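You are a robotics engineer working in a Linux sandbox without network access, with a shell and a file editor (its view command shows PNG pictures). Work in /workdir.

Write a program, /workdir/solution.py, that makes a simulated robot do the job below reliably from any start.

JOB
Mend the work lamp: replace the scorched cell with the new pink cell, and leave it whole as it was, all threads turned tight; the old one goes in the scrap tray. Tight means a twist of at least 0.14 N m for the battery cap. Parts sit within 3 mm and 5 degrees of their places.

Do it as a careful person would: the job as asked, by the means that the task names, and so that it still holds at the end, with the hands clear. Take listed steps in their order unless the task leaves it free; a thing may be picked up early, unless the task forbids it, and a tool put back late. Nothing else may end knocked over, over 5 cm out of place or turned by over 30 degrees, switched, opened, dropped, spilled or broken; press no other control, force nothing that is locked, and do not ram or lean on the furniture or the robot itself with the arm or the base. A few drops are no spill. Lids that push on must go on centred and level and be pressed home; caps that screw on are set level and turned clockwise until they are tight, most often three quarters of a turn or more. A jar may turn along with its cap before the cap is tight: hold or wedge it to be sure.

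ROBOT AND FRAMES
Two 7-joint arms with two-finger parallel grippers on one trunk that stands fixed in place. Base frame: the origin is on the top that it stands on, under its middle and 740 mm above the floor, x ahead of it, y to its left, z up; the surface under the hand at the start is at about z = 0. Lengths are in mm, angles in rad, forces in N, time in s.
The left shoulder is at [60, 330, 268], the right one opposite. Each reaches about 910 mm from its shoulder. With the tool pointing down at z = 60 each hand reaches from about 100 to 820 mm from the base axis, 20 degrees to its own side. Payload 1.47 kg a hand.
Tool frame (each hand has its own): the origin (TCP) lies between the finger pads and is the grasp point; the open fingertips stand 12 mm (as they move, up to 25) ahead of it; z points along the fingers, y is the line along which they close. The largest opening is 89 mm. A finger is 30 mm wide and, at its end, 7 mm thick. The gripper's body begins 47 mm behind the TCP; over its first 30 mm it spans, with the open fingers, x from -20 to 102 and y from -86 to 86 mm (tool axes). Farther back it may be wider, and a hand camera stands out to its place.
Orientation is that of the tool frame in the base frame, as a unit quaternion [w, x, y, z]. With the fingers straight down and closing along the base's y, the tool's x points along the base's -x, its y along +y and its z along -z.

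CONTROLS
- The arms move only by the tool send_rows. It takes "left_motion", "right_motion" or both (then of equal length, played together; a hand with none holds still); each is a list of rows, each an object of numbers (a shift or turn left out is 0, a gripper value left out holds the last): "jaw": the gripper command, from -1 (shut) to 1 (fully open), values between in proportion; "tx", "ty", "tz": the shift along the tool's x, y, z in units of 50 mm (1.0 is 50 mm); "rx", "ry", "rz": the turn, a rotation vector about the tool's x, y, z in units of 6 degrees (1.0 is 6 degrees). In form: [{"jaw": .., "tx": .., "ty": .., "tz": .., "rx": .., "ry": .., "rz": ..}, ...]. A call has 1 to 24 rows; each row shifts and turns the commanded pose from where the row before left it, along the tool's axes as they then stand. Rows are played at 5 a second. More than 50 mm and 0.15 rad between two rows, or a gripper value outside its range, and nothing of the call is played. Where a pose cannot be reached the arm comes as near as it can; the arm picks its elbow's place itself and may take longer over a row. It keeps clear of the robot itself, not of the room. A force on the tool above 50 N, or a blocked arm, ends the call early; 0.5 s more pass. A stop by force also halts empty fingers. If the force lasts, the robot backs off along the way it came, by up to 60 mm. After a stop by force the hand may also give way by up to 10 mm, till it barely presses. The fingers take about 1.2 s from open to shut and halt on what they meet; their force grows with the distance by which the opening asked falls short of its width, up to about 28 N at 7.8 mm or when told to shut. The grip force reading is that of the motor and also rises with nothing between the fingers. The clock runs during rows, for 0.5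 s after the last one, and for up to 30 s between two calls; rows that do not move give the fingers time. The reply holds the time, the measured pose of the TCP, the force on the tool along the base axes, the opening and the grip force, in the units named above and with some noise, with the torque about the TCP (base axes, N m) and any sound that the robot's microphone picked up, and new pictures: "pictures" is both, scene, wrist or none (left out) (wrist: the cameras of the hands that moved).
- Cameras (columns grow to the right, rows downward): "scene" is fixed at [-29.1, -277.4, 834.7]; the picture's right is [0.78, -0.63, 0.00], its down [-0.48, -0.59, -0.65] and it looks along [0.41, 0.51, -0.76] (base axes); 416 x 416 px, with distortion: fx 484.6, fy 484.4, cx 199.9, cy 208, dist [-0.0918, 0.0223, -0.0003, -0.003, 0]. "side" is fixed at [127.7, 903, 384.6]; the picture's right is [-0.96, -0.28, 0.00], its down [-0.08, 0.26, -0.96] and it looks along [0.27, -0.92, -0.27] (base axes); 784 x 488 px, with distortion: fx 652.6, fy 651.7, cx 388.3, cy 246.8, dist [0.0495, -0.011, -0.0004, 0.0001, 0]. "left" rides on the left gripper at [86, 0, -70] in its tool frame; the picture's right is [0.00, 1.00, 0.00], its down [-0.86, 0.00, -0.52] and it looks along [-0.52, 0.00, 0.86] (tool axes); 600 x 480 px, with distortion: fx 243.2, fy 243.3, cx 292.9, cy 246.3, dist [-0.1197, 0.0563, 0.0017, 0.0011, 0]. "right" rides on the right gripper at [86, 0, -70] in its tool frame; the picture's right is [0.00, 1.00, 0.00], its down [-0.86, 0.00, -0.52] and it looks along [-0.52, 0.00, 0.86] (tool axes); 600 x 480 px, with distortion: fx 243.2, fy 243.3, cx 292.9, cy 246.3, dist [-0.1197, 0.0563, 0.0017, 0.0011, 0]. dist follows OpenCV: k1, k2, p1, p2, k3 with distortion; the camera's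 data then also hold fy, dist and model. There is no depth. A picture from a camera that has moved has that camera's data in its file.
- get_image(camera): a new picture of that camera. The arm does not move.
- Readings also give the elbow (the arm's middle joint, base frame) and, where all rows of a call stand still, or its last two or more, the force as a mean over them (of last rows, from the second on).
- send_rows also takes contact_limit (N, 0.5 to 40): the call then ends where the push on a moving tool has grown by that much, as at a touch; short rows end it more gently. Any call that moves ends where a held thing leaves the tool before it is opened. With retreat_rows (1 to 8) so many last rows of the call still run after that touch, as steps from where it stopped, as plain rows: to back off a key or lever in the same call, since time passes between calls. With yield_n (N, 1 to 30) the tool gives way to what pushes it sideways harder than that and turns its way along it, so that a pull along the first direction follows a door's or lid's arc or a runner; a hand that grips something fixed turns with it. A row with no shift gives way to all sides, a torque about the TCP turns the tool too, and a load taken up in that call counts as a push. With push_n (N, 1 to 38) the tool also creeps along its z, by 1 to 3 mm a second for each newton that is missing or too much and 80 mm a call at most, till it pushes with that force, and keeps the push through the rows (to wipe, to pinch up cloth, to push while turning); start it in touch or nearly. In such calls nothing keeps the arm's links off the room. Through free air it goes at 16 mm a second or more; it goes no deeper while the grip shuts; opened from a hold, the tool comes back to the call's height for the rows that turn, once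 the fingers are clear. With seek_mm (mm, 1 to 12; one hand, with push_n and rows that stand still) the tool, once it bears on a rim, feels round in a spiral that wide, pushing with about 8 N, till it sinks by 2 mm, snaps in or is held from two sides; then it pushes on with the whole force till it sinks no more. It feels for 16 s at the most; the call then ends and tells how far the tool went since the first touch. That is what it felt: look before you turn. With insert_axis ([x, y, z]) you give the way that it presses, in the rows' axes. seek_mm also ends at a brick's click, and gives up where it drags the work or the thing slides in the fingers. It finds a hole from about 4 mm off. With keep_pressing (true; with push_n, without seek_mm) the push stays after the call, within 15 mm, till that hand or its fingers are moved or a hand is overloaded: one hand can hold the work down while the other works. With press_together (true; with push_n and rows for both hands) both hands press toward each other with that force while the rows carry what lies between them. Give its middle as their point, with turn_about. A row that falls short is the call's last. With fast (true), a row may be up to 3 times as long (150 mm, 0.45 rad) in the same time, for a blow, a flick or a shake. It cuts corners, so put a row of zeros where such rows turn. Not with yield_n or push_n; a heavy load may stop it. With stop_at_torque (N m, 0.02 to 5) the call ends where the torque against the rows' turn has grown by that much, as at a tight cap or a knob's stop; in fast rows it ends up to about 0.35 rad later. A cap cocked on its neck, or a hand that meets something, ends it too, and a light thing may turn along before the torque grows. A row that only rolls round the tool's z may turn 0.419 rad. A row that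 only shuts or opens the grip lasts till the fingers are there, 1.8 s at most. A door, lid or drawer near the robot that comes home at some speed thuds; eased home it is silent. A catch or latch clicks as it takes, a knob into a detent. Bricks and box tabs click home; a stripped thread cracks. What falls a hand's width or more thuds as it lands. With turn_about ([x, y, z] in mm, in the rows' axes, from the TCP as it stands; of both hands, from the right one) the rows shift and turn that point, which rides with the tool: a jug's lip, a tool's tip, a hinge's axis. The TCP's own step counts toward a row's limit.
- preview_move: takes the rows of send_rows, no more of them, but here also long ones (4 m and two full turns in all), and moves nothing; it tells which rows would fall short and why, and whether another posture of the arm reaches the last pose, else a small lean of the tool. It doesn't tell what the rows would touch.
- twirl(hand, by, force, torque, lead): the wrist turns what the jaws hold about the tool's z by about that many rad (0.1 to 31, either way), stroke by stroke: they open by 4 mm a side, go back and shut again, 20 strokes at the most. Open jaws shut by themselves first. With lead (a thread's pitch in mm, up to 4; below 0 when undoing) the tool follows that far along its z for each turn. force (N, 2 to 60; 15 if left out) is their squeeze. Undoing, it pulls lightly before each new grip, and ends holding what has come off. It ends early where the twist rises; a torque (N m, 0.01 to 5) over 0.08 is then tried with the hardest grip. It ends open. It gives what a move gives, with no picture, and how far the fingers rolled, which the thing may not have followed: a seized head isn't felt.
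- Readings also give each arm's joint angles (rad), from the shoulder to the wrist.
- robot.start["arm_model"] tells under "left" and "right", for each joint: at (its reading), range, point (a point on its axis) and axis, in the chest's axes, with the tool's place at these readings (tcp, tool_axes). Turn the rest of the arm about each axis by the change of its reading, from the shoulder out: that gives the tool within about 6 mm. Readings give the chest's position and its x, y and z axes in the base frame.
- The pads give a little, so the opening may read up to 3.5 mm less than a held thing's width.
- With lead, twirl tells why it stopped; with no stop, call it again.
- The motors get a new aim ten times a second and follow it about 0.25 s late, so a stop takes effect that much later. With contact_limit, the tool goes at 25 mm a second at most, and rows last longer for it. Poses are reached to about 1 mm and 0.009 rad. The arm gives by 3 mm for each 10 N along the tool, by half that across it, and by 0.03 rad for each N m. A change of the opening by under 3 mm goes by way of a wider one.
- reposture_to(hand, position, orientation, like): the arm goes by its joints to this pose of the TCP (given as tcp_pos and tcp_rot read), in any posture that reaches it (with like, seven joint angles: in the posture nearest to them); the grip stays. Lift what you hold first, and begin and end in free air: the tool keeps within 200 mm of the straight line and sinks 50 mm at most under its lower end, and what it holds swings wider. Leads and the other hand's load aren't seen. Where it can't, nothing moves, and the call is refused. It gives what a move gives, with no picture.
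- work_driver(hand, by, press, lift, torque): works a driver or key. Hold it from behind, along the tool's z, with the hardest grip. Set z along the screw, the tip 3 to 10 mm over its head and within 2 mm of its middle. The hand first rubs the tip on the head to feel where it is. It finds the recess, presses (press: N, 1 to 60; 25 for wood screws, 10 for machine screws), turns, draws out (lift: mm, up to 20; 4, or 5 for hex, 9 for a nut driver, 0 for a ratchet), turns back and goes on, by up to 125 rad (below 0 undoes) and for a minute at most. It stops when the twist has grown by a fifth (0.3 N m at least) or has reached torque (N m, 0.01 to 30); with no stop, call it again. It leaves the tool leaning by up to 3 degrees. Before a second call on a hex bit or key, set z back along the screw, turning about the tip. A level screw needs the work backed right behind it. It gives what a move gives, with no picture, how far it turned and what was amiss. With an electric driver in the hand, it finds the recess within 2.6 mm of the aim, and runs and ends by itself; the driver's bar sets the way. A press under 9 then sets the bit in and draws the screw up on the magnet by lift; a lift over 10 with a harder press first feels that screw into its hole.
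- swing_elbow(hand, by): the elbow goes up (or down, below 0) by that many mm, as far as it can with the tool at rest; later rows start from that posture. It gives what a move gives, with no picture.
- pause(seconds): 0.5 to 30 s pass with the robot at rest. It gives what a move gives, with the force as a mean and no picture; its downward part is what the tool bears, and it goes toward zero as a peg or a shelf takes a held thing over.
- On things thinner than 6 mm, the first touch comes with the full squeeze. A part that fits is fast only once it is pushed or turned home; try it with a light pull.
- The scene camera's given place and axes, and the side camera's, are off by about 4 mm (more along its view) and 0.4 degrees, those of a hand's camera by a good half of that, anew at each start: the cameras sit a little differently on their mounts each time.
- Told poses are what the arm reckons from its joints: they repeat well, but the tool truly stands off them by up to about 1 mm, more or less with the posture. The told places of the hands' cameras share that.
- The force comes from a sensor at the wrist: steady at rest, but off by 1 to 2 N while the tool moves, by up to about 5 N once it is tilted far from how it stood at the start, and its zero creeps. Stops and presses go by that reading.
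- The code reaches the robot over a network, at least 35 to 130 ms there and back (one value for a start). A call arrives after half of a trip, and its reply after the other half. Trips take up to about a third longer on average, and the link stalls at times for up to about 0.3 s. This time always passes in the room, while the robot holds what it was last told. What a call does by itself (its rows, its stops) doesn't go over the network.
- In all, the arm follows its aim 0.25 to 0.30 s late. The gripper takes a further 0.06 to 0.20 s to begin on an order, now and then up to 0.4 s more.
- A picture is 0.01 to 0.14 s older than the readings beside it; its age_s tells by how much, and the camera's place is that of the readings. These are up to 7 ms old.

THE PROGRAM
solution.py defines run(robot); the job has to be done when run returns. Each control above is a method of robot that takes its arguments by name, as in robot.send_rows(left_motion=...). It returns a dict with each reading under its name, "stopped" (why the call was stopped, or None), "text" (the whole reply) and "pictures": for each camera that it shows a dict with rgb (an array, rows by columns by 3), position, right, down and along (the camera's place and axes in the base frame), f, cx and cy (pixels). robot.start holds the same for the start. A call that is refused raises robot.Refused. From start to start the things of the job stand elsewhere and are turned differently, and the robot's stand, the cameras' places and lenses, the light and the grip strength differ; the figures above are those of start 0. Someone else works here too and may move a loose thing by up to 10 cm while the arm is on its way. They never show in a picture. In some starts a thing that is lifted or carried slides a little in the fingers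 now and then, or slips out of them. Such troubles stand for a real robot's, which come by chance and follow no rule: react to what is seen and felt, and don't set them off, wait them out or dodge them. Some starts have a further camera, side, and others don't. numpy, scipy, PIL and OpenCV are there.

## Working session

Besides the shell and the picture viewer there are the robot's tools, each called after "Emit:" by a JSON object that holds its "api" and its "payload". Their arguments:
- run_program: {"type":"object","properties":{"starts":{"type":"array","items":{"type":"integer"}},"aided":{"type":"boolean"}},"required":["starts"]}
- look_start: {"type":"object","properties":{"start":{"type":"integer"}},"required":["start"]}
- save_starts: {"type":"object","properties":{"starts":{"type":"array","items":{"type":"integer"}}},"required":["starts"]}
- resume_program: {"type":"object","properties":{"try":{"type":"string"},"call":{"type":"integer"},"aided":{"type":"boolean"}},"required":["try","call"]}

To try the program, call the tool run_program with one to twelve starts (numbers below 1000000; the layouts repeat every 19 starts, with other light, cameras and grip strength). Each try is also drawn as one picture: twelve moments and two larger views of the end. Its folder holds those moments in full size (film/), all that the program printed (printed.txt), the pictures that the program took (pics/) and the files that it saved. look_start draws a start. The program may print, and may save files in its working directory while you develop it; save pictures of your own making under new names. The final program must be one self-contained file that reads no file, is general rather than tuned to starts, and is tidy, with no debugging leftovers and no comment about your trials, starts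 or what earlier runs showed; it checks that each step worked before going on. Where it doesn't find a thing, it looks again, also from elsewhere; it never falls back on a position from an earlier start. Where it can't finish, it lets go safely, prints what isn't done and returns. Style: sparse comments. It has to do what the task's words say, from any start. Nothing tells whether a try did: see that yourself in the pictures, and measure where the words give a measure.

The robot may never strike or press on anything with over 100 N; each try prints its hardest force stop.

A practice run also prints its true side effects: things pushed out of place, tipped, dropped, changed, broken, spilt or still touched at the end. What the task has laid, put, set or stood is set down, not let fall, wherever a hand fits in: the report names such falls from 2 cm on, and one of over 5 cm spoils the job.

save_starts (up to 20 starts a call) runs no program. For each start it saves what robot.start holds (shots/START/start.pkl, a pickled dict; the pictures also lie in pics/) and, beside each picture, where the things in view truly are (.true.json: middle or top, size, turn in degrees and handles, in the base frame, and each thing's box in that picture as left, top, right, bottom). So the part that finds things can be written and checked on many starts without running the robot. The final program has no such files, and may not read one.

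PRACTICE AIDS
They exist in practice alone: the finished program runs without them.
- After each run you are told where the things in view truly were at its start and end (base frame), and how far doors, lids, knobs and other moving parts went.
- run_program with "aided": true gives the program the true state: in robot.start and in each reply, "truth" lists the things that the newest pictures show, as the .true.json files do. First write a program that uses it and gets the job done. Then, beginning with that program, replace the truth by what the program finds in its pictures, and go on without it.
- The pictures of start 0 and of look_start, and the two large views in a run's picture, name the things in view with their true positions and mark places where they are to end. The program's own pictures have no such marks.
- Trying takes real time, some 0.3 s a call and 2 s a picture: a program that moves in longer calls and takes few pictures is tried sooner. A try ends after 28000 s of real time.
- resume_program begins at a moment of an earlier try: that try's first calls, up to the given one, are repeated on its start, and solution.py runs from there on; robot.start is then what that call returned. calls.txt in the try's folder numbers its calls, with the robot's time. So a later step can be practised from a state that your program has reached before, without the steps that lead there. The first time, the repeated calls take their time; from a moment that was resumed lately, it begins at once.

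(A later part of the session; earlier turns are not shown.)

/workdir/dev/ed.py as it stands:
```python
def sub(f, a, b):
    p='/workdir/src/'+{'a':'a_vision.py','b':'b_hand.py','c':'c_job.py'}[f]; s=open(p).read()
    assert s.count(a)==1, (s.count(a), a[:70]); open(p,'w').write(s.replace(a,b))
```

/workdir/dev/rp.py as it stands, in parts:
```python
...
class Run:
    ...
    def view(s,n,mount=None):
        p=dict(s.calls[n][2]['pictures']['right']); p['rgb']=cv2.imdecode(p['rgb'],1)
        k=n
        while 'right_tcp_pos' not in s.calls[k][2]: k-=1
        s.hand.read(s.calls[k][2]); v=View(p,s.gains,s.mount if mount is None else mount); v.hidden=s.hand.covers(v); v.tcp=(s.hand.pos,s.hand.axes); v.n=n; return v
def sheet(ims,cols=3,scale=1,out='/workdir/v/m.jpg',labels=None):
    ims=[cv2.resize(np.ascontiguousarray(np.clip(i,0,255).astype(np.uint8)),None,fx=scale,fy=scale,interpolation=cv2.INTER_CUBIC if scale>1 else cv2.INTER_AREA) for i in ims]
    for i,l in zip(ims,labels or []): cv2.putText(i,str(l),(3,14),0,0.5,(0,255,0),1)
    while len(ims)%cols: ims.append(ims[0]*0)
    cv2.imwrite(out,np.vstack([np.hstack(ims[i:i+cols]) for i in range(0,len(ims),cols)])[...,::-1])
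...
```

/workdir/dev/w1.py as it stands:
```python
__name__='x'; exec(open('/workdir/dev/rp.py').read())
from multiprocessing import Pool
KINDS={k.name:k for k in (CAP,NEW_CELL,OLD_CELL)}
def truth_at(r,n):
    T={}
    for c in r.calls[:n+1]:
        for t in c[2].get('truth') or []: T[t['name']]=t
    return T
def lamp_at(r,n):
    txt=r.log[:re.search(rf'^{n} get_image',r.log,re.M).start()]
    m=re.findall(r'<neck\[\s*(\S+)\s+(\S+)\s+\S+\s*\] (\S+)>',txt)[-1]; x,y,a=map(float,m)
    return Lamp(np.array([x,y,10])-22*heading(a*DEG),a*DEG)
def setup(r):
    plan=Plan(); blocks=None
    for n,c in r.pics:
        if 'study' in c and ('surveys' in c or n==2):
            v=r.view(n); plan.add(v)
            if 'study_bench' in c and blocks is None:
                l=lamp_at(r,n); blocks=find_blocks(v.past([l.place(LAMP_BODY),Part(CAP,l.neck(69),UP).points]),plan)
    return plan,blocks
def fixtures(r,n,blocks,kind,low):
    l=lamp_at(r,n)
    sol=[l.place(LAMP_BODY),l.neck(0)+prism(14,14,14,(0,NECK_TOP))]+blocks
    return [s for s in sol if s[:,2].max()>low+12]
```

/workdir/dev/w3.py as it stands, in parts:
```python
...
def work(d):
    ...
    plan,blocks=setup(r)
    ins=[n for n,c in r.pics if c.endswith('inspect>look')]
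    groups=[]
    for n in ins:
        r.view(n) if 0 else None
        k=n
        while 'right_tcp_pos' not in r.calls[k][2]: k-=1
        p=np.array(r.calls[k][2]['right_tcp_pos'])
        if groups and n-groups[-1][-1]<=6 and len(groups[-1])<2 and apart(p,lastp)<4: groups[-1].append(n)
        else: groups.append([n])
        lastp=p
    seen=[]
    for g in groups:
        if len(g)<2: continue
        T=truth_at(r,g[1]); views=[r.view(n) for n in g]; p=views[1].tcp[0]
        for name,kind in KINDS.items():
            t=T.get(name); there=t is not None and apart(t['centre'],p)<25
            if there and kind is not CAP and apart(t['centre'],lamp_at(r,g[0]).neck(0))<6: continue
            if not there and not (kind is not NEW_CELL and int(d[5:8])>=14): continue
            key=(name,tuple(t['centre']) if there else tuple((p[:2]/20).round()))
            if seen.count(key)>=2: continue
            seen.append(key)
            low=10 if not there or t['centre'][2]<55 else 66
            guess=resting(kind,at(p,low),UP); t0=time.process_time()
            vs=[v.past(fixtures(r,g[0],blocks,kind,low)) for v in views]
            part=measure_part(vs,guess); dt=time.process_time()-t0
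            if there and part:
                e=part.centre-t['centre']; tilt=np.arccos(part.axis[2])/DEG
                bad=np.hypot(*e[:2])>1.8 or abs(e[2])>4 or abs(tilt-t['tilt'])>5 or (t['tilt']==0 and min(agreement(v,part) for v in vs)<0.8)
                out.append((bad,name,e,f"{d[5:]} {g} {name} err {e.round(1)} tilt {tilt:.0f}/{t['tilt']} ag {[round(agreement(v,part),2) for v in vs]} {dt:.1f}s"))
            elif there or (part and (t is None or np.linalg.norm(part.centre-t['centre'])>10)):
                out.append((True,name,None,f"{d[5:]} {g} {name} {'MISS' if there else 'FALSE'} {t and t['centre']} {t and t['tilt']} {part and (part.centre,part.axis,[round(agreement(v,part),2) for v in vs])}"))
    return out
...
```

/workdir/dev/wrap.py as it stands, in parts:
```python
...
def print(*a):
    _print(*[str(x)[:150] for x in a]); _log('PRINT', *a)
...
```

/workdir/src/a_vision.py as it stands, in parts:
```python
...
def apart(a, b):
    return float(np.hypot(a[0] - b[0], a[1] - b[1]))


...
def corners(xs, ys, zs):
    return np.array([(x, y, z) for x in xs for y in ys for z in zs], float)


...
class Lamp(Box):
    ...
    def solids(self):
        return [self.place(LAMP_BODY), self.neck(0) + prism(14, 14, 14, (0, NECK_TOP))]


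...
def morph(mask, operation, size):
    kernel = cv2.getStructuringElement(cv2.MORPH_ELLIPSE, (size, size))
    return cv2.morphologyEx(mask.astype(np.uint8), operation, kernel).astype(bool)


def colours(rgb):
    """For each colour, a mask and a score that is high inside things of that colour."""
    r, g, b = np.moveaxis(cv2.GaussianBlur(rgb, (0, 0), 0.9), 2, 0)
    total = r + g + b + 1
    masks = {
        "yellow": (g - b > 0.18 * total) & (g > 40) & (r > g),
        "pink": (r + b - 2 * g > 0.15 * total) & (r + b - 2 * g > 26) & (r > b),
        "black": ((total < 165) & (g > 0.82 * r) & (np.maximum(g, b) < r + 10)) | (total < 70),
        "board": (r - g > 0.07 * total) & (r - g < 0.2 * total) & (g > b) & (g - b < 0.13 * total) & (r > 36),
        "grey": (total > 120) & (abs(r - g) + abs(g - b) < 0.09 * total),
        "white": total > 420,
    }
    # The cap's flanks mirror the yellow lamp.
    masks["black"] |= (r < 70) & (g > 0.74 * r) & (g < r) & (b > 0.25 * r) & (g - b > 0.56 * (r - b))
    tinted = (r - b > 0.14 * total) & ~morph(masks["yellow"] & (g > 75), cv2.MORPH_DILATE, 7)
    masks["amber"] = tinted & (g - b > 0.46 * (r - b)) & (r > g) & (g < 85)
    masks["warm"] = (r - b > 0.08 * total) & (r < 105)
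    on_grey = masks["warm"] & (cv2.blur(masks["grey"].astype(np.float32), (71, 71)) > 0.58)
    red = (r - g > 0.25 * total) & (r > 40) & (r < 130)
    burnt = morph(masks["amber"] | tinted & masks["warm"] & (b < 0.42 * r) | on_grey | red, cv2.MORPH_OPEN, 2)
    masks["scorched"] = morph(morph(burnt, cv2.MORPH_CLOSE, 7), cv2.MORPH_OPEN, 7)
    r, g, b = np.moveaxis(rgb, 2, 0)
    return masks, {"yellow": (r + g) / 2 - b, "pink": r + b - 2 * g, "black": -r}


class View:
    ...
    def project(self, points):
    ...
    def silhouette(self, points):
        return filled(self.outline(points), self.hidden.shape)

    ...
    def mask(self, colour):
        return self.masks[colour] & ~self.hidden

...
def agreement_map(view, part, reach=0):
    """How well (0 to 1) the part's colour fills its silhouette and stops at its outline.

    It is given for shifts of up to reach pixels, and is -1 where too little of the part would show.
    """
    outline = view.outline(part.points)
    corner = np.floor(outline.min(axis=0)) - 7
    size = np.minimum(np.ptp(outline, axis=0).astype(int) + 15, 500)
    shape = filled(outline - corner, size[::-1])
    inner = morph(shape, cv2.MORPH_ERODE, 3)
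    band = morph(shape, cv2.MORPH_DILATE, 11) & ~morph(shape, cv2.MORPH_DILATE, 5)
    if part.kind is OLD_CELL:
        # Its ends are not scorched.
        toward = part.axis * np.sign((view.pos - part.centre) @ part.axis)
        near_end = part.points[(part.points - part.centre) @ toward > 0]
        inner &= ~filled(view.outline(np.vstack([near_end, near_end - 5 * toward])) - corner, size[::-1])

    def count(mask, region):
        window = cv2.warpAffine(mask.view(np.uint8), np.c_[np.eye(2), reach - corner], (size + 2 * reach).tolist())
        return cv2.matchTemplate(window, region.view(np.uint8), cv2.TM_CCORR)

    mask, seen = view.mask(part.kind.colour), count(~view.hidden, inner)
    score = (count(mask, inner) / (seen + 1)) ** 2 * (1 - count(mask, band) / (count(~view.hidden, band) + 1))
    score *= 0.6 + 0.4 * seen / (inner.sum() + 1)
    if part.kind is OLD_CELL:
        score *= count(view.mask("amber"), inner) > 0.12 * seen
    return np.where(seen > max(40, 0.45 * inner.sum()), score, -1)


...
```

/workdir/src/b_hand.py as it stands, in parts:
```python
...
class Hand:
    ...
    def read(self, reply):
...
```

```bash
cd /workdir && cat > dev/w7.py <<'EOF'
exec(open('/workdir/dev/w1.py').read())
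ims=[];labs=[]
for d in sorted(glob.glob('runs/01*'))+sorted(glob.glob('runs/009*')):
    try: txt=open(d+'/log.txt').read()
    except: continue
    if not re.search(r'get_image scrap_old_cell>locate>inspect',txt): continue
    r=Run(d); seen=[]
    for n,c in r.pics:
        if c.startswith('scrap_old_cell>locate>inspect'):
            t=truth_at(r,n)['scorched cell']; v=r.view(n)
            if apart(t['centre'],v.tcp[0])>40: continue
            key=tuple(np.round(np.array(t['centre'])/10))
            if seen.count(key)>=4: continue
            seen.append(key)
            u=v.project(np.array(t['centre']))[0].astype(int); u=np.clip(u,[70,70],[530,410])
            sl=np.s_[u[1]-70:u[1]+70,u[0]-70:u[0]+70]
            a=v.rgb[sl]*1.5; b=a.copy(); m=v.mask('scorched')[sl]; b[m]=b[m]*0.4+np.array([0,0,255])*0.6
            m=v.mask('amber')[sl]; b[m]=b[m]*0.6+np.array([0,255,0])*0.4
            ims.append(np.hstack([a,b])); labs.append(f'{d[5:8]}.{d[-2:]} {n}')
print(len(ims)); sheet(ims[:40],5,1.2,labels=labs)
EOF
python dev/w7.py
```

```text
14
```

View /workdir/v/m.jpg

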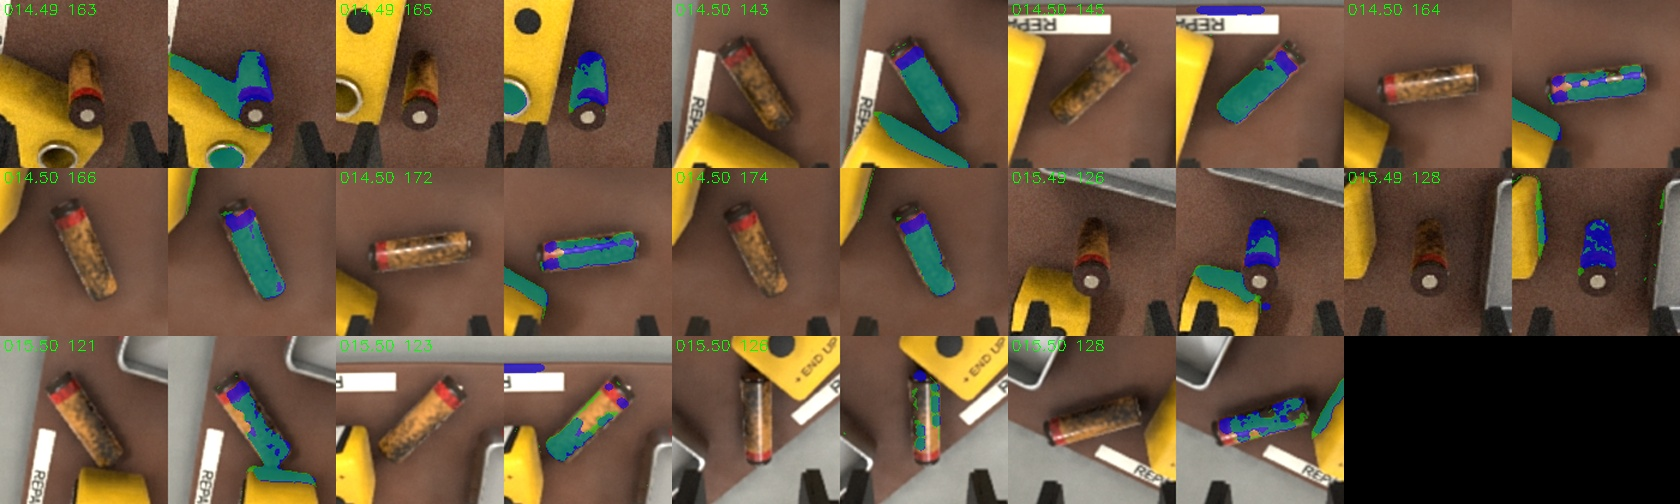

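```bash
cd /workdir && cat > dev/w8.py <<'EOF'
exec(open('/workdir/dev/w1.py').read())
def st(px):
    r,g,b=px.T; t=r+g+b+1
    return ' '.join(f'{k}{np.percentile(x,[5,25,50,75,95]).round(2).tolist()}' for k,x in (('r',r.round()),('h',(g-b)/(r-b+1e-3)),('s',(r-b)/t)))
for d,ns in (('015_start50',(121,123,126,128)),('014_start50',(143,164)),('015_start49',(126,128)),('014_start49',(163,165))):
    r=Run(d)
    for n in ns:
        t=truth_at(r,n)['scorched cell']; v=r.view(n); soft=cv2.GaussianBlur(v.rgb,(0,0),0.9).astype(float)
        m=v.silhouette(np.array(t['centre'])+corners((-5,5),(-5,5),(-5,5)))
        print(d,n,'cell ',st(soft[m]))
        l=lamp_at(r,n); m=morph(v.silhouette(l.solids[0]),cv2.MORPH_ERODE,9)&~v.hidden
        print(d,n,'lamp ',st(soft[m]))
        print(d,n,'board',st(soft[morph(v.masks['board'],cv2.MORPH_CLOSE,5)&~v.hidden]))
EOF
python dev/w8.py
```

```text
015_start50 121 cell  r[49.2, 71.0, 95.0, 122.0, 141.8] h[0.46, 0.48, 0.49, 0.5, 0.51] s[0.16, 0.22, 0.28, 0.31, 0.32]
015_start50 121 lamp  r[64.0, 129.0, 163.0, 178.0, 194.0] h[0.66, 0.71, 0.72, 0.72, 0.74] s[0.19, 0.4, 0.43, 0.46, 0.49]
015_start50 121 board r[56.0, 71.0, 78.0, 83.0, 89.0] h[0.29, 0.31, 0.33, 0.34, 0.36] s[0.16, 0.17, 0.19, 0.2, 0.22]
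015_start50 123 cell  r[98.2, 132.0, 144.0, 153.0, 159.0] h[0.48, 0.51, 0.51, 0.51, 0.51] s[0.26, 0.3, 0.31, 0.31, 0.32]
015_start50 123 lamp  r[61.8, 139.0, 174.0, 193.0, 211.0] h[0.65, 0.71, 0.72, 0.74, 0.75] s[0.03, 0.26, 0.41, 0.42, 0.46]
015_start50 123 board r[60.0, 80.0, 88.0, 93.0, 98.0] h[0.3, 0.32, 0.33, 0.34, 0.36] s[0.15, 0.17, 0.18, 0.19, 0.21]
015_start50 126 cell  r[57.0, 91.0, 106.0, 136.0, 158.0] h[0.44, 0.45, 0.46, 0.47, 0.5] s[0.1, 0.14, 0.18, 0.21, 0.31]
015_start50 126 lamp  r[30.0, 119.5, 148.0, 161.0, 181.0] h[0.6, 0.69, 0.71, 0.72, 0.72] s[0.11, 0.35, 0.4, 0.43, 0.57]
015_start50 126 board r[45.0, 67.0, 72.0, 79.0, 89.0] h[0.31, 0.32, 0.33, 0.34, 0.38] s[0.15, 0.18, 0.19, 0.2, 0.23]
015_start50 128 cell  r[27.8, 44.0, 66.0, 91.0, 127.2] h[0.41, 0.46, 0.47, 0.48, 0.49] s[0.14, 0.2, 0.23, 0.24, 0.29]
015_start50 128 lamp  r[43.0, 105.0, 146.0, 160.0, 172.0] h[0.64, 0.7, 0.71, 0.72, 0.73] s[0.15, 0.37, 0.42, 0.44, 0.49]
015_start50 128 board r[46.0, 64.0, 69.0, 73.0, 81.0] h[0.3, 0.32, 0.33, 0.34, 0.36] s[0.15, 0.19, 0.2, 0.21, 0.23]
014_start50 143 cell  r[55.35, 67.0, 73.5, 82.0, 88.0] h[0.49, 0.5, 0.5, 0.51, 0.54] s[0.26, 0.27, 0.28, 0.29, 0.31]
014_start50 143 lamp  r[62.9, 99.0, 136.0, 166.0, 180.0] h[0.65, 0.69, 0.71, 0.72, 0.74] s[0.2, 0.42, 0.44, 0.47, 0.5]
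014_start50 143 board r[51.0, 69.0, 75.0, 79.0, 84.0] h[0.3, 0.32, 0.33, 0.34, 0.35] s[0.16, 0.18, 0.19, 0.2, 0.22]
014_start50 164 cell  r[74.55, 86.0, 93.0, 109.25, 137.0] h[0.45, 0.47, 0.49, 0.49, 0.51] s[0.1, 0.16, 0.24, 0.27, 0.28]
014_start50 164 lamp  r[63.0, 102.0, 140.0, 181.0, 193.0] h[0.66, 0.7, 0.71, 0.72, 0.73] s[0.24, 0.39, 0.43, 0.47, 0.49]
014_start50 164 board r[49.0, 73.0, 83.0, 86.0, 90.0] h[0.3, 0.32, 0.33, 0.34, 0.36] s[0.16, 0.17, 0.19, 0.2, 0.21]
015_start49 126 cell  r[32.0, 52.0, 66.0, 74.0, 82.0] h[0.11, 0.19, 0.43, 0.49, 0.52] s[0.33, 0.4, 0.43, 0.52, 0.61]
015_start49 126 lamp  r[49.9, 84.0, 118.0, 156.0, 164.0] h[0.54, 0.7, 0.72, 0.73, 0.73] s[0.21, 0.42, 0.45, 0.5, 0.52]
015_start49 126 board r[50.0, 70.0, 76.0, 84.0, 88.0] h[0.28, 0.31, 0.33, 0.34, 0.37] s[0.15, 0.18, 0.19, 0.2, 0.22]
015_start49 128 cell  r[28.0, 35.0, 42.0, 52.0, 63.0] h[0.15, 0.24, 0.41, 0.45, 0.48] s[0.29, 0.42, 0.46, 0.54, 0.63]
015_start49 128 lamp  r[31.0, 103.0, 139.0, 150.0, 162.0] h[0.61, 0.7, 0.72, 0.74, 0.75] s[0.05, 0.39, 0.43, 0.44, 0.48]
015_start49 128 board r[45.0, 61.0, 66.0, 71.0, 76.0] h[0.27, 0.3, 0.33, 0.35, 0.38] s[0.16, 0.18, 0.19, 0.21, 0.23]
014_start49 163 cell  r[51.1, 85.0, 94.0, 99.0, 103.45] h[0.1, 0.19, 0.49, 0.52, 0.54] s[0.4, 0.41, 0.43, 0.63, 0.72]
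014_start49 163 lamp  r[40.0, 77.0, 116.0, 149.0, 168.0] h[0.41, 0.68, 0.71, 0.73, 0.74] s[0.15, 0.39, 0.44, 0.47, 0.51]
014_start49 163 board r[49.0, 64.0, 70.0, 76.0, 81.0] h[0.28, 0.31, 0.33, 0.35, 0.38] s[0.16, 0.18, 0.19, 0.21, 0.23]
014_start49 165 cell  r[41.0, 55.0, 70.5, 80.0, 89.0] h[0.14, 0.35, 0.51, 0.54, 0.62] s[0.41, 0.44, 0.51, 0.56, 0.68]
014_start49 165 lamp  r[54.0, 141.0, 167.0, 175.0, 183.0] h[0.65, 0.72, 0.73, 0.74, 0.75] s[0.13, 0.37, 0.42, 0.44, 0.48]
014_start49 165 board r[49.0, 69.0, 75.0, 81.0, 85.0] h[0.28, 0.31, 0.33, 0.34, 0.38] s[0.16, 0.18, 0.19, 0.2, 0.22]
```

```bash
cd /workdir && cp -r src src_v3 && python - <<'EOF'
exec(open('dev/ed.py').read())
sub('a','''    tinted = (r - b > 0.14 * total) & ~morph(masks["yellow"] & (g > 75), cv2.MORPH_DILATE, 7)
    masks["amber"] = tinted & (g - b > 0.46 * (r - b)) & (r > g) & (g < 85)
''','''    hue = (g - b - 1.7) / np.maximum(r - b, 1)
    tinted = (r - b > 0.14 * total) & ~morph(masks["yellow"] & (g > 75) & (hue > 0.58), cv2.MORPH_DILATE, 7)
    masks["amber"] = tinted & (hue > 0.41) & (r > g)
''')
sub('a','''(r > 40) & (r < 130)''','''(r > 40) & (hue > -0.15)''')
EOF
python dev/w7.py
sed -i 's/len(groups\[-1\])<2 and/len(groups[-1])<4 and/' dev/w3.py
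sed -i 's/vs=\[v.past(fixtures(r,g\[0\],blocks,kind,low)) for v in views\]/w=Worker.__new__(Worker); w.blocks=blocks; w.lamp=lamp_at(r,g[0]); vs=[w.past_fixtures(v,kind,low) for v in views]/' dev/w3.py
(time python dev/w3.py '015_*' '014_start49' '014_start50') 2>&1 | cut -c1-220 | tail -60
```

```text
14
015_start49 [95, 97, 100, 102] battery cap err [ 0.5  0.6 -4.8] tilt 180/180 ag [0.75, 0.81, 0.76, 0.62] 1.5s
015_start49 [261, 263, 266, 268] battery cap err [ 0.5  1.1 -4.4] tilt 180/180 ag [0.79, 0.82, 0.81, 0.73] 1.4s
015_start49 [283, 285, 288, 290] battery cap err [ 0.2  0.1 -4. ] tilt 180/180 ag [0.9, 0.91, 0.9, 0.92] 1.5s
015_start50 [679, 681, 684, 686] battery cap err [ 0.5 -0.6 -4.9] tilt 180/180 ag [0.79, 0.91, 0.84, 0.84] 1.5s
015_start52 [94, 96, 99, 101] battery cap err [-0.1  0.1 -4.4] tilt 180/180 ag [0.86, 0.78, 0.78, 0.84] 1.7s
015_start52 [164, 166, 169, 171] battery cap err [-0.1  0.1 -4.6] tilt 180/180 ag [0.84, 0.78, 0.8, 0.81] 1.5s
015_start52 [188, 190, 193, 195] battery cap err [ 0.8 -0.  -4.6] tilt 180/180 ag [0.8, 0.78, 0.86, 0.87] 1.6s
015_start52 [236, 238] battery cap err [ 0.4  0.4 -1.5] tilt 0/0 ag [0.83, 0.76] 0.6s
015_start54 [275, 277, 280, 282] battery cap err [ 0.7  0.2 -1.5] tilt 0/0 ag [0.8, 0.7, 0.57, 0.82] 1.4s
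015_start54 [300, 302] battery cap err [ 0.4 -0.3 -2. ] tilt 0/0 ag [0.79, 0.84] 0.8s
014_start50 [137, 139] scorched cell FALSE [298.0, 146.0, 21.0] 90 (array([306.2 , 137.9 ,  45.01]), array([-0.27,  0.3 ,  0.91]), [0.65, 0.71])
014_start50 [172, 174] scorched cell err [ 2.   0.8 -1.6] tilt 90/90 ag [0.72, 0.73] 1.0s
014_start50 [550, 552] pink cell err [-1.  -0.2 -0.8] tilt 0/0 ag [0.8, 0.89] 0.7s
014_start50 [600, 602] battery cap err [ 1.6  0.3 -6.6] tilt 0/90 ag [0.72, 0.87] 0.6s
014_start50 [613, 615] battery cap err [ 2.  -0.3 -6.5] tilt 0/90 ag [0.76, 0.86] 0.6s
battery cap 48 [ 0.15 -0.05 -2.2 ] [0.57 0.51 1.57]
pink cell 30 [-0.24  0.25 -0.27] [0.4  0.45 0.42]
scorched cell 7 [0.24 0.04 0.25] [0.95 0.93 1.1 ]

real	3m56.426s
user	4m0.976s
sys	0m1.102s
```

View /workdir/v/m.jpg

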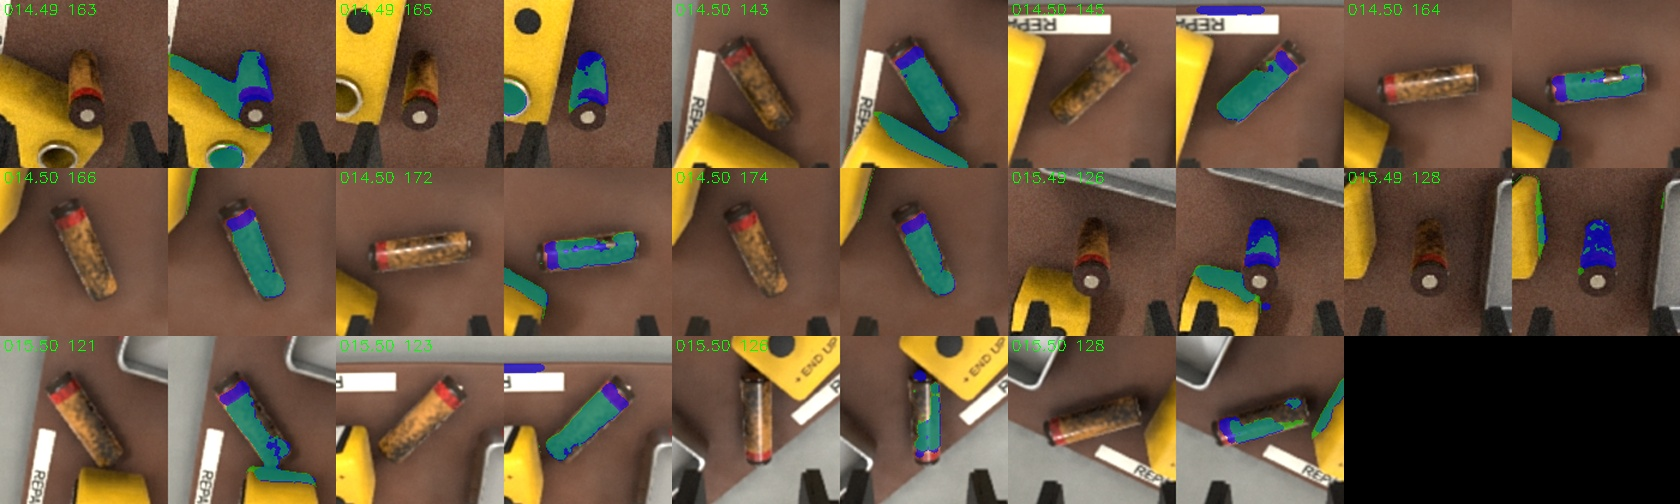

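```bash
cd /workdir && python - <<'EOF'
exec(open('dev/ed.py').read())
sub('a','''(g - b - 1.7) / np''','''(g - b) / np''')
sub('a','''(hue > 0.58)''','''(hue > 0.6)''')
sub('a','''(hue > 0.41)''','''(hue > 0.445)''')
sub('a','''    return np.where(seen > max(40, 0.45 * inner.sum()), score, -1)''','''    return np.where(seen > max(40, 0.45 * inner.sum(), 0.22 * shape.sum()), score, -1)''')
EOF
python dev/w7.py
sed -i 's/for name,kind in KINDS.items():/for name,kind in [x for x in KINDS.items() if __import__("os").environ.get("K","") in x[0]]:/' dev/w3.py
(time K=scor python dev/w3.py '015_*' '014_start49' '014_start50') 2>&1 | cut -c1-220 | tail -30; python dev/tr3.py 015_start50 C 75 pink batt | cut -c1-200
```

```text
14
scorched cell 7 [0.39 0.04 0.82] [0.52 0.93 0.74]

real	1m44.090s
user	1m48.334s
sys	0m1.091s
415 bring_over_neck>travel [429, -100, 98] az172 t-0 F1 w20 j [0.2, -0.0, 0.7, -2.4]  pink[429, -100, 53]/0 batt[364, 24, 25]/180
    PRINT DROP C [365.3, 0.7, 127.2] 0.0 [('pink cell', [388.0, -18.0, 34.0], 64), ('battery cap', [363.0, 26.0, 25.0], 180)]
416 bring_over_neck>travel [365, 1, 127] az177 t0 F1 w0 j [0.3, -0.0, 0.8, -2.2] ! pink[388, -18, 34]/64 batt[363, 26, 25]/180
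    PRINT Setback: injected drop C
417 let_go>wait [365, 1, 127] az177 t0 F0 w0 j [0.3, -0.0, 0.8, -2.2]  
418 let_go>set_jaws [365, 1, 127] az177 t0 F1 w40 j [0.3, -0.0, 0.8, -2.2]  
419 let_go [365, 1, 140] az177 t0 F0 w40 j [0.3, -0.0, 0.8, -2.3]  
420 surveys>travel [364, 2, 320] az180 t-0 F1 w40 j [0.3, 0.0, 1.4, -2.3]  
421 IMG 
     = spot_parts [[0.9830072522163391 <pink cell c[392.4 -16.33 20.45] a[-0.26 0.97 0. ] low 10.0>]] 0.1s
     = spot_parts [[0.7599009275436401 <pink cell c[375.47 -15.51 74.35] a[-0.26 0.97 0. ] low 63.9>]] 0.1s
422 look_at_lamp>travel [351, 70, 141] az180 t-0 F1 w40 j [0.4, -0.1, 0.9, -2.1]  
423 IMG 
     = find_lamp [<neck[321.17 71.12 10. ] -84.9> #104 #49] 0.1s
     = cell_in_bore None 0.0s
424 inspect>travel [393, -17, 140] az105 t-0 F1 w40 j [0.2, -0.0, 0.8, -1.1]  
425 IMG 
426 inspect>travel [393, -17, 140] az-180 t-0 F1 w40 j [0.3, -0.0, 0.8, -2.4]  
427 IMG 
     = measure_part <pink cell c[388.04 -18.65 33.38] a[-0.33 0.84 0.44] low 8.7> 1.0s
428 inspect>travel [392, -16, 140] az11 t-0 F0 w40 j [0.2, -0.0, 0.8, 0.6]  
429 inspect>travel [392, -16, 140] az-45 t-0 F1 w40 j [0.2, -0.0, 0.8, 1.5]  
430 IMG 
431 inspect>travel [392, -17, 140] az30 t0 F0 w40 j [0.2, -0.0, 0.8, 0.2]  
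432 IMG 
     = measure_part <pink cell c[387.74 -18.18 34.19] a[-0.33 0.84 0.43] low 9.9> 1.8s
433 grip>set_jaws [393, -17, 140] az30 t0 F1 w31 j [0.2, -0.0, 0.8, 0.3]  
434 grip>travel [388, -18, 140] az111 t-0 F1 w31 j [0.3, -0.0, 0.8, -1.2]  
435 grip>travel [388, -19, 99] az111 t-0 F1 w31 j [0.3, -0.1, 0.7, -1.1]  
436 IMG 
437 grip>feel [388, -19, 54] az111 t-0 F1 w31 j [0.3, -0.1, 0.6, -1.1]  
438 grip>feel [388, -18, 52] az111 t-0 F1 w31 j [0.3, -0.1, 0.6, -1.1]  
439 shut_on>set_jaws [388, -18, 52] az111 t-0 F1 w21 j [0.3, -0.1, 0.6, -1.1]  pink[389, -18, 34]/64 batt[363, 26, 25]/180
    PRINT Setback: there is no free place on the board
440 let_go>wait [388, -18, 52] az111 t-0 F1 w21 j [0.3, -0.1, 0.6, -1.1]  
    PRINT Setback: there is no free place on the board
441 let_go>wait [388, -18, 52] az111 t-0 F1 w21 j [0.3, -0.1, 0.6, -1.1]  
    PRINT Setback: there is no free place on the board
442 let_go>wait [388, -18, 52] az111 t-0 F1 w21 j [0.3, -0.1, 0.6, -1.1]  pink[389, -18, 34]/65 batt[363, 26, 25]/180
443 let_go>screw [388, -18, 52] az111 t-0 F1 w21 j [0.3, -0.1, 0.6, -1.1]  
444 let_go>feel [388, -18, 52] az111 t-0 F1 w21 j [0.3, -0.1, 0.6, -1.1] ! 
445 release>set_jaws [388, -18, 52] az111 t-0 F1 w35 j [0.3, -0.1, 0.6, -1.1]  
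446 let_go>release [388, -17, 95] az111 t-0 F1 w35 j [0.3, -0.1, 0.7, -1.1]  
447 let_go>set_jaws [388, -17, 95] az111 t-0 F1 w41 j [0.3, -0.1, 0.7, -1.1]  
448 let_go [388, -17, 140] az111 t-0 F0 w41 j [0.3, -0.0, 0.8, -1.2]  
449 look_at_lamp>travel [352, 71, 140] az-180 t-0 F0 w41 j [0.4, -0.1, 0.9, -2.1]  
450 IMG 
     = find_lamp [<neck[321.06 71. 10. ] -84.9> #102 #49] 0.1s
     = cell_in_bore None 0.0s
451 inspect>travel [388, -19, 140] az105 t0 F0 w41 j [0.3, -0.0, 0.8, -1.1]  
452 IMG 
453 inspect>travel [388, -19, 140] az180 t0 F1 w41 j [0.3, -0.0, 0.8, -2.4]  
454 IMG 
     = measure_part <pink cell c[388.03 -18.49 34.29] a[-0.33 0.84 0.44] low 9.6> 0.8s
455 inspect>travel [388, -18, 140] az11 t0 F0 w41 j [0.3, -0.0, 0.8, 0.6]  
456 inspect>travel [388, -18, 140] az-45 t0 F1 w41 j [0.2, -0.0, 0.8, 1.6]  
457 IMG 
458 inspect>travel [388, -18, 140] az30 t-0 F1 w41 j [0.3, -0.0, 0.8, 0.3]  
459 IMG 
     = measure_part <pink cell c[387.97 -18.18 34.35] a[-0.32 0.84 0.43] low 10.0> 1.4s
460 grip>set_jaws [388, -18, 140] az30 t-0 F1 w31 j [0.3, -0.0, 0.8, 0.3]  
461 grip>travel [388, -18, 140] az111 t-0 F0 w31 j [0.3, -0.0, 0.8, -1.2]  
462 grip>travel [388, -19, 99] az111 t0 F1 w31 j [0.3, -0.1, 0.7, -1.1]  
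463 IMG 
464 grip>feel [387, -18, 55] az111 t0 F1 w31 j [0.3, -0.1, 0.6, -1.1]  
465 grip>feel [389, -18, 52] az111 t0 F1 w31 j [0.3, -0.1, 0.6, -1.1]  
466 shut_on>set_jaws [389, -18, 52] az111 t0 F1 w21 j [0.3, -0.1, 0.6, -1.1]  
    PRINT Setback: there is no free place on the board
467 let_go>wait [389, -18, 52] az111 t0 F1 w21 j [0.3, -0.1, 0.6, -1.1]  
    PRINT Setback: there is no free place on the board
468 let_go>wait [389, -18, 52] az111 t0 F1 w21 j [0.3, -0.1, 0.6, -1.1]  
    PRINT Setback: there is no free place on the board
469 let_go>wait [389, -18, 52] az111 t0 F1 w21 j [0.3, -0.1, 0.6, -1.1]  
470 let_go>screw [389, -18, 52] az111 t0 F1 w21 j [0.3, -0.1, 0.6, -1.1]  
471 let_go>feel [389, -18, 52] az111 t0 F1 w21 j [0.3, -0.1, 0.6, -1.1] ! 
472 release>set_jaws [389, -18, 51] az111 t0 F1 w35 j [0.3, -0.1, 0.6, -1.1]  
473 let_go>release [388, -18, 95] az111 t0 F1 w35 j [0.3, -0.1, 0.7, -1.1]  
474 let_go>set_jaws [388, -19, 96] az111 t-0 F1 w41 j [0.3, -0.1, 0.7, -1.1]  
475 let_go [388, -18, 140] az111 t-0 F1 w41 j [0.3, -0.0, 0.8, -1.2]  
476 look_at_lamp>travel [351, 71, 140] az-180 t0 F1 w41 j [0.4, -0.1, 0.9, -2.1]  
477 IMG 
     = find_lamp [<neck[321.15 71.12 10. ] -84.9> #101 #50] 0.1s
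     = cell_in_bore None 0.0s
478 inspect>travel [389, -18, 140] az105 t0 F1 w41 j [0.3, -0.0, 0.8, -1.1]  
479 IMG 
480 inspect>travel [389, -18, 140] az180 t0 F1 w41 j [0.4, -0.0, 0.8, -2.4]  
481 IMG 
     = measure_part <pink cell c[388.72 -18.22 33.5 ] a[-0.33 0.84 0.43] low 9.1> 0.6s
482 inspect>travel [389, -17, 140] az11 t0 F1 w41 j [0.3, -0.0, 0.8, 0.6]  
483 inspect>travel [389, -17, 140] az-45 t0 F1 w41 j [0.2, -0.0, 0.8, 1.6]  
484 IMG 
485 inspect>travel [389, -17, 140] az30 t0 F1 w41 j [0.3, -0.0, 0.8, 0.2]  
486 IMG 
     = measure_part <pink cell c[388.57 -18.07 33.95] a[-0.32 0.85 0.42] low 9.7> 1.1s
487 grip>set_jaws [388, -17, 140] az30 t0 F1 w31 j [0.3, -0.0, 0.8, 0.2]  
488 grip>travel [388, -17, 140] az111 t0 F1 w31 j [0.3, -0.0, 0.8, -1.2]  
489 grip>travel [389, -18, 98] az111 t0 F1 w31 j [0.3, -0.1, 0.7, -1.1]  
490 IMG 
```

View /workdir/v/m.jpg

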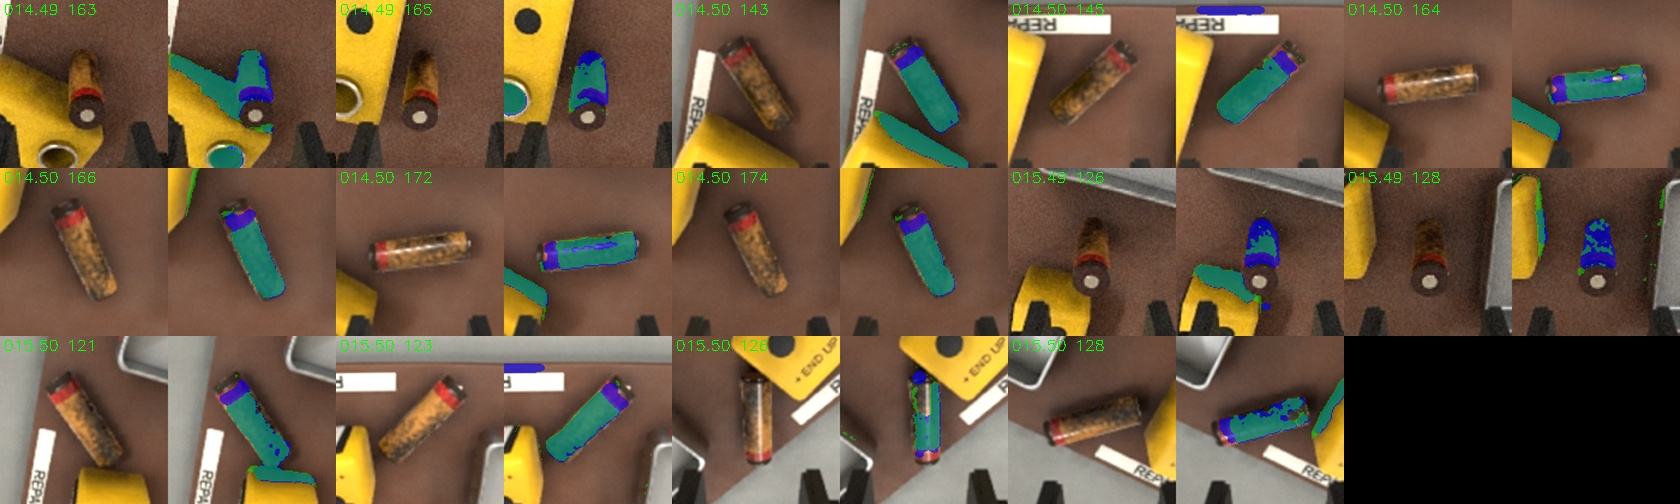

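```bash
cd /workdir && python dev/tr3.py 015_start50 D 60 batt | cut -c1-170; echo; python dev/tr3.py 015_start49 128 22 tray scor | cut -c1-170
```

```text
734 bring_over_neck>travel [432, -102, 52] az172 t0 F1 w34 j [-0.4, 0.2, 0.6, -2.6]  batt[432, -102, 33]/0
    PRINT DROP D [359.3, 10.8, 84.2] 0.0 [('pink cell', [322.0, 71.0, 53.0], 0), ('battery cap', [385.0, -9.0, 25.0], 0)]
735 bring_over_neck>travel [359, 11, 84] az177 t-0 F1 w0 j [-0.3, 0.1, 0.7, -2.3] ! batt[385, -9, 25]/0
    PRINT Setback: injected drop D
736 let_go>wait [359, 11, 84] az177 t-0 F1 w0 j [-0.3, 0.1, 0.7, -2.3]  
737 let_go>set_jaws [359, 11, 84] az177 t-0 F1 w40 j [-0.3, 0.1, 0.7, -2.3]  
738 let_go [360, 10, 140] az177 t-0 F1 w40 j [-0.3, 0.0, 0.8, -2.3]  
739 surveys>travel [360, 10, 321] az-180 t0 F1 w40 j [-0.2, -0.0, 1.4, -2.3]  
740 IMG 
     = spot_parts [[0.43757814168930054 <battery cap c[303.02 409.15 27.42] a[1. 0. 0.] low 10.0>] [0.5389888882637024 <battery cap c[312.38 307.11 27.42]
     = spot_parts [[0.4107571244239807 <battery cap c[307.88 260.41 81.32] a[1. 0. 0.] low 63.9>] [0.9894284605979919 <battery cap c[334.93 -62.58 81.32] 
741 look_at_lamp>travel [352, 72, 140] az-180 t0 F1 w40 j [-0.3, 0.1, 0.9, -2.2]  
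742 IMG 
     = find_lamp [<neck[321.04 70.81 10. ] -84.7> #72 #49] 0.1s
743 inspect>travel [386, -8, 140] az105 t0 F1 w40 j [-0.4, 0.0, 0.8, -1.1]  
744 IMG 
745 inspect>travel [386, -8, 141] az180 t-0 F0 w40 j [-0.3, 0.0, 0.8, -2.4]  
746 IMG 
     = measure_part <battery cap c[384.88 -9.18 23.83] a[0. 0. 1.] low 9.3> 0.8s
747 grip>set_jaws [386, -8, 140] az180 t-0 F1 w53 j [-0.3, 0.0, 0.8, -2.4]  
748 grip>travel [385, -9, 140] az180 t0 F1 w53 j [-0.3, 0.0, 0.8, -2.4]  
749 grip>travel [384, -10, 78] az180 t0 F1 w53 j [-0.4, 0.1, 0.7, -2.4]  
750 IMG 
751 grip>feel [385, -9, 47] az180 t-0 F1 w53 j [-0.3, 0.2, 0.6, -2.5]  batt[287, -15, 25]/0
752 grip>feel [385, -10, 44] az180 t-0 F0 w53 j [-0.3, 0.2, 0.6, -2.5]  
753 shut_on>set_jaws [384, -10, 43] az-180 t0 F1 w0 j [-0.3, 0.2, 0.6, -2.5]  
    PRINT Setback: the battery cap is not between the fingers
754 let_go>wait [384, -10, 43] az-180 t0 F1 w0 j [-0.3, 0.2, 0.6, -2.5]  
755 let_go>set_jaws [384, -10, 43] az-180 t0 F1 w40 j [-0.3, 0.2, 0.6, -2.5]  
756 let_go [384, -10, 139] az-180 t-0 F1 w40 j [-0.4, 0.0, 0.8, -2.4]  
757 look_at_lamp>travel [351, 71, 140] az-180 t-0 F1 w40 j [-0.3, 0.1, 0.9, -2.3]  
758 IMG 
     = find_lamp [<neck[320.92 71.18 10. ] -84.7> #72 #48] 0.1s
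759 inspect>travel [385, -10, 140] az105 t0 F1 w40 j [-0.4, 0.0, 0.8, -1.1]  
760 IMG 
761 inspect>travel [386, -10, 140] az-180 t0 F1 w40 j [-0.3, 0.0, 0.8, -2.4]  
762 IMG 
     = measure_part None 0.7s
763 inspect>travel [386, -9, 140] az11 t0 F1 w40 j [-0.5, 0.1, 0.8, 0.5]  
764 inspect>travel [386, -9, 139] az-45 t-0 F1 w40 j [-0.5, 0.1, 0.8, 1.5]  
765 IMG 
766 inspect>travel [385, -10, 140] az30 t0 F1 w40 j [-0.4, 0.0, 0.8, 0.2]  
767 IMG 
     = measure_part None 1.1s
768 surveys>travel [370, -10, 218] az-180 t0 F1 w40 j [-0.2, -0.0, 1.1, -2.3]  
769 surveys>travel [370, -10, 320] az-180 t0 F1 w40 j [-0.2, -0.0, 1.4, -2.3]  
770 IMG 
     = spot_parts [[0.44405442476272583 <battery cap c[340.99 416.93 27.42] a[-0.87 0.5 0. ] low 10.0>] [0.4655686914920807 <battery cap c[310.97 308.03 2
     = spot_parts [[0.4071406126022339 <battery cap c[329.97 359.82 81.32] a[1. 0. 0.] low 63.9>] [0.9707890748977661 <battery cap c[336.35 -65.75 81.32] 
771 inspect>travel [288, -14, 140] az105 t-0 F1 w40 j [-0.2, -0.0, 0.8, -0.9]  
772 IMG 
773 inspect>travel [288, -14, 140] az180 t0 F1 w40 j [-0.3, -0.0, 0.8, -2.2]  
774 IMG 
     = measure_part <battery cap c[286.39 -14.53 23.71] a[0. 0. 1.] low 9.2> 0.7s
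775 grip>set_jaws [288, -14, 140] az180 t0 F1 w53 j [-0.3, -0.0, 0.8, -2.2]  
776 grip>travel [287, -14, 78] az180 t-0 F0 w53 j [-0.3, -0.0, 0.6, -2.2]  
777 IMG 
778 grip>feel [287, -15, 46] az180 t-0 F1 w53 j [-0.3, 0.0, 0.5, -2.2]  
779 grip>feel [287, -14, 44] az180 t-0 F1 w53 j [-0.3, 0.0, 0.5, -2.2]  
780 shut_on>set_jaws [287, -14, 44] az180 t-0 F1 w34 j [-0.3, 0.0, 0.5, -2.2]  
781 bring_over_neck>travel [286, -15, 53] az180 t-0 F1 w34 j [-0.3, 0.0, 0.5, -2.2]  batt[286, -15, 33]/0
782 bring_over_neck>travel [322, 72, 155] az180 t-0 F1 w34 j [-0.2, 0.0, 0.9, -2.2]  batt[322, 72, 136]/0
783 IMG 
     = find_lamp [<neck[321.31 70.92 10. ] -84.6> #74 #39] 0.1s
784 set_cap_on>line_up [321, 71, 133] az180 t-0 F1 w34 j [-0.3, 0.1, 0.8, -2.2]  batt[321, 71, 113]/0
785 set_cap_on>line_up [321, 71, 130] az180 t-0 F1 w34 j [-0.3, 0.1, 0.8, -2.2]  batt[321, 71, 110]/0
786 set_cap_on>line_up [321, 70, 127] az180 t-0 F1 w34 j [-0.3, 0.1, 0.8, -2.2]  batt[321, 71, 107]/0
787 set_cap_on>feel [322, 70, 103] az180 t-0 F0 w34 j [-0.3, 0.1, 0.8, -2.2] ! batt[322, 70, 83]/0
788 release>set_jaws [322, 70, 103] az180 t-0 F1 w49 j [-0.3, 0.1, 0.8, -2.2]  batt[322, 71, 83]/0
789 set_cap_on>release [322, 70, 134] az180 t-0 F1 w49 j [-0.3, 0.1, 0.8, -2.2]  
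790 look_at_lamp>travel [322, 70, 140] az180 t-0 F1 w49 j [-0.3, 0.0, 0.9, -2.2]  
791 look_at_lamp>travel [351, 71, 140] az-180 t0 F1 w49 j [-0.3, 0.1, 0.9, -2.3]  
792 IMG 
     = find_lamp [<neck[321.3 70.36 10. ] -84.8> #74 #48] 0.1s
793 inspect>travel [321, 70, 160] az105 t-0 F1 w49 j [-0.3, 0.0, 0.9, -0.9]  
794 IMG 

128 IMG scor[338, 127, 45]/0 scra[352, 217, 25]/0
     = measure_part <scorched cell c[338.45 127.5 46.75] a[0. 0. 1.] low 12.0> 0.7s
129 grip>set_jaws [340, 130, 141] az180 t0 F0 w38 j [0.5, -0.2, 0.9, -2.0]  
130 grip>travel [338, 128, 140] az180 t0 F0 w38 j [0.5, -0.2, 0.9, -2.0]  
131 grip>travel [338, 128, 121] az180 t0 F1 w38 j [0.5, -0.2, 0.9, -2.0]  
132 IMG 
133 grip>feel [339, 128, 95] az180 t0 F0 w38 j [0.4, -0.2, 0.8, -2.0]  
134 grip>feel [339, 128, 93] az180 t0 F0 w38 j [0.4, -0.2, 0.8, -2.0]  
135 shut_on>set_jaws [339, 128, 93] az180 t0 F0 w21 j [0.4, -0.2, 0.8, -2.0]  
136 look_at_tray>travel [338, 127, 99] az180 t0 F1 w21 j [0.4, -0.2, 0.8, -2.0]  scor[337, 127, 51]/0 scra[352, 217, 25]/0
137 look_at_tray>travel [351, 219, 139] az-180 t-0 F1 w21 j [0.4, -0.3, 1.1, -1.9]  scor[350, 218, 92]/0 scra[352, 217, 25]/0
138 IMG 
     = find_tray <box[351. 219. 10.] -0.0> 1.4s
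139 set_down>travel [372, 186, 87] az122 t62 F3 w21 j [0.9, 0.8, 0.7, -2.2]  scor[350, 221, 65]/62 scra[352, 217, 25]/0
140 set_down>travel [373, 184, 76] az122 t62 F3 w21 j [0.8, 0.8, 0.7, -2.2]  scor[351, 220, 54]/62 scra[352, 217, 25]/0
141 set_down>feel [373, 185, 54] az122 t62 F3 w21 j [0.8, 0.8, 0.6, -2.2] ! scor[350, 221, 36]/70 scra[352, 217, 25]/0
142 release>set_jaws [373, 185, 55] az122 t62 F3 w34 j [0.8, 0.8, 0.6, -2.2]  scor[350, 218, 25]/90 scra[351, 216, 25]/0
143 set_down>release [384, 166, 66] az122 t62 F3 w35 j [0.8, 0.8, 0.7, -2.2]  scor[350, 213, 25]/90 scra[352, 212, 25]/0
144 look_at_tray>travel [384, 166, 140] az122 t62 F3 w35 j [0.9, 0.8, 0.8, -2.1]  
145 look_at_tray>travel [351, 219, 140] az180 t0 F0 w35 j [0.5, -0.4, 1.1, -1.8]  
146 look_at_tray>keep_elbow_up [351, 219, 140] az180 t0 F1 w35 j [0.4, -0.2, 1.1, -1.9]  
147 IMG 
     = find_tray <box[351. 213. 10.] -0.0> 1.5s
148 look_at_lamp>travel [352, 20, 140] az-180 t0 F0 w35 j [0.4, -0.0, 0.8, -2.2]  
149 IMG 
     = find_lamp [<neck[321.46 21.09 10. ] -89.2> #101 #49] 0.0s
     = cell_in_bore None 0.0s
150 inspect>travel [374, -239, 140] az81 t-0 F0 w35 j [0.2, 0.1, 0.8, -1.2]  scor[350, 213, 25]/90
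```

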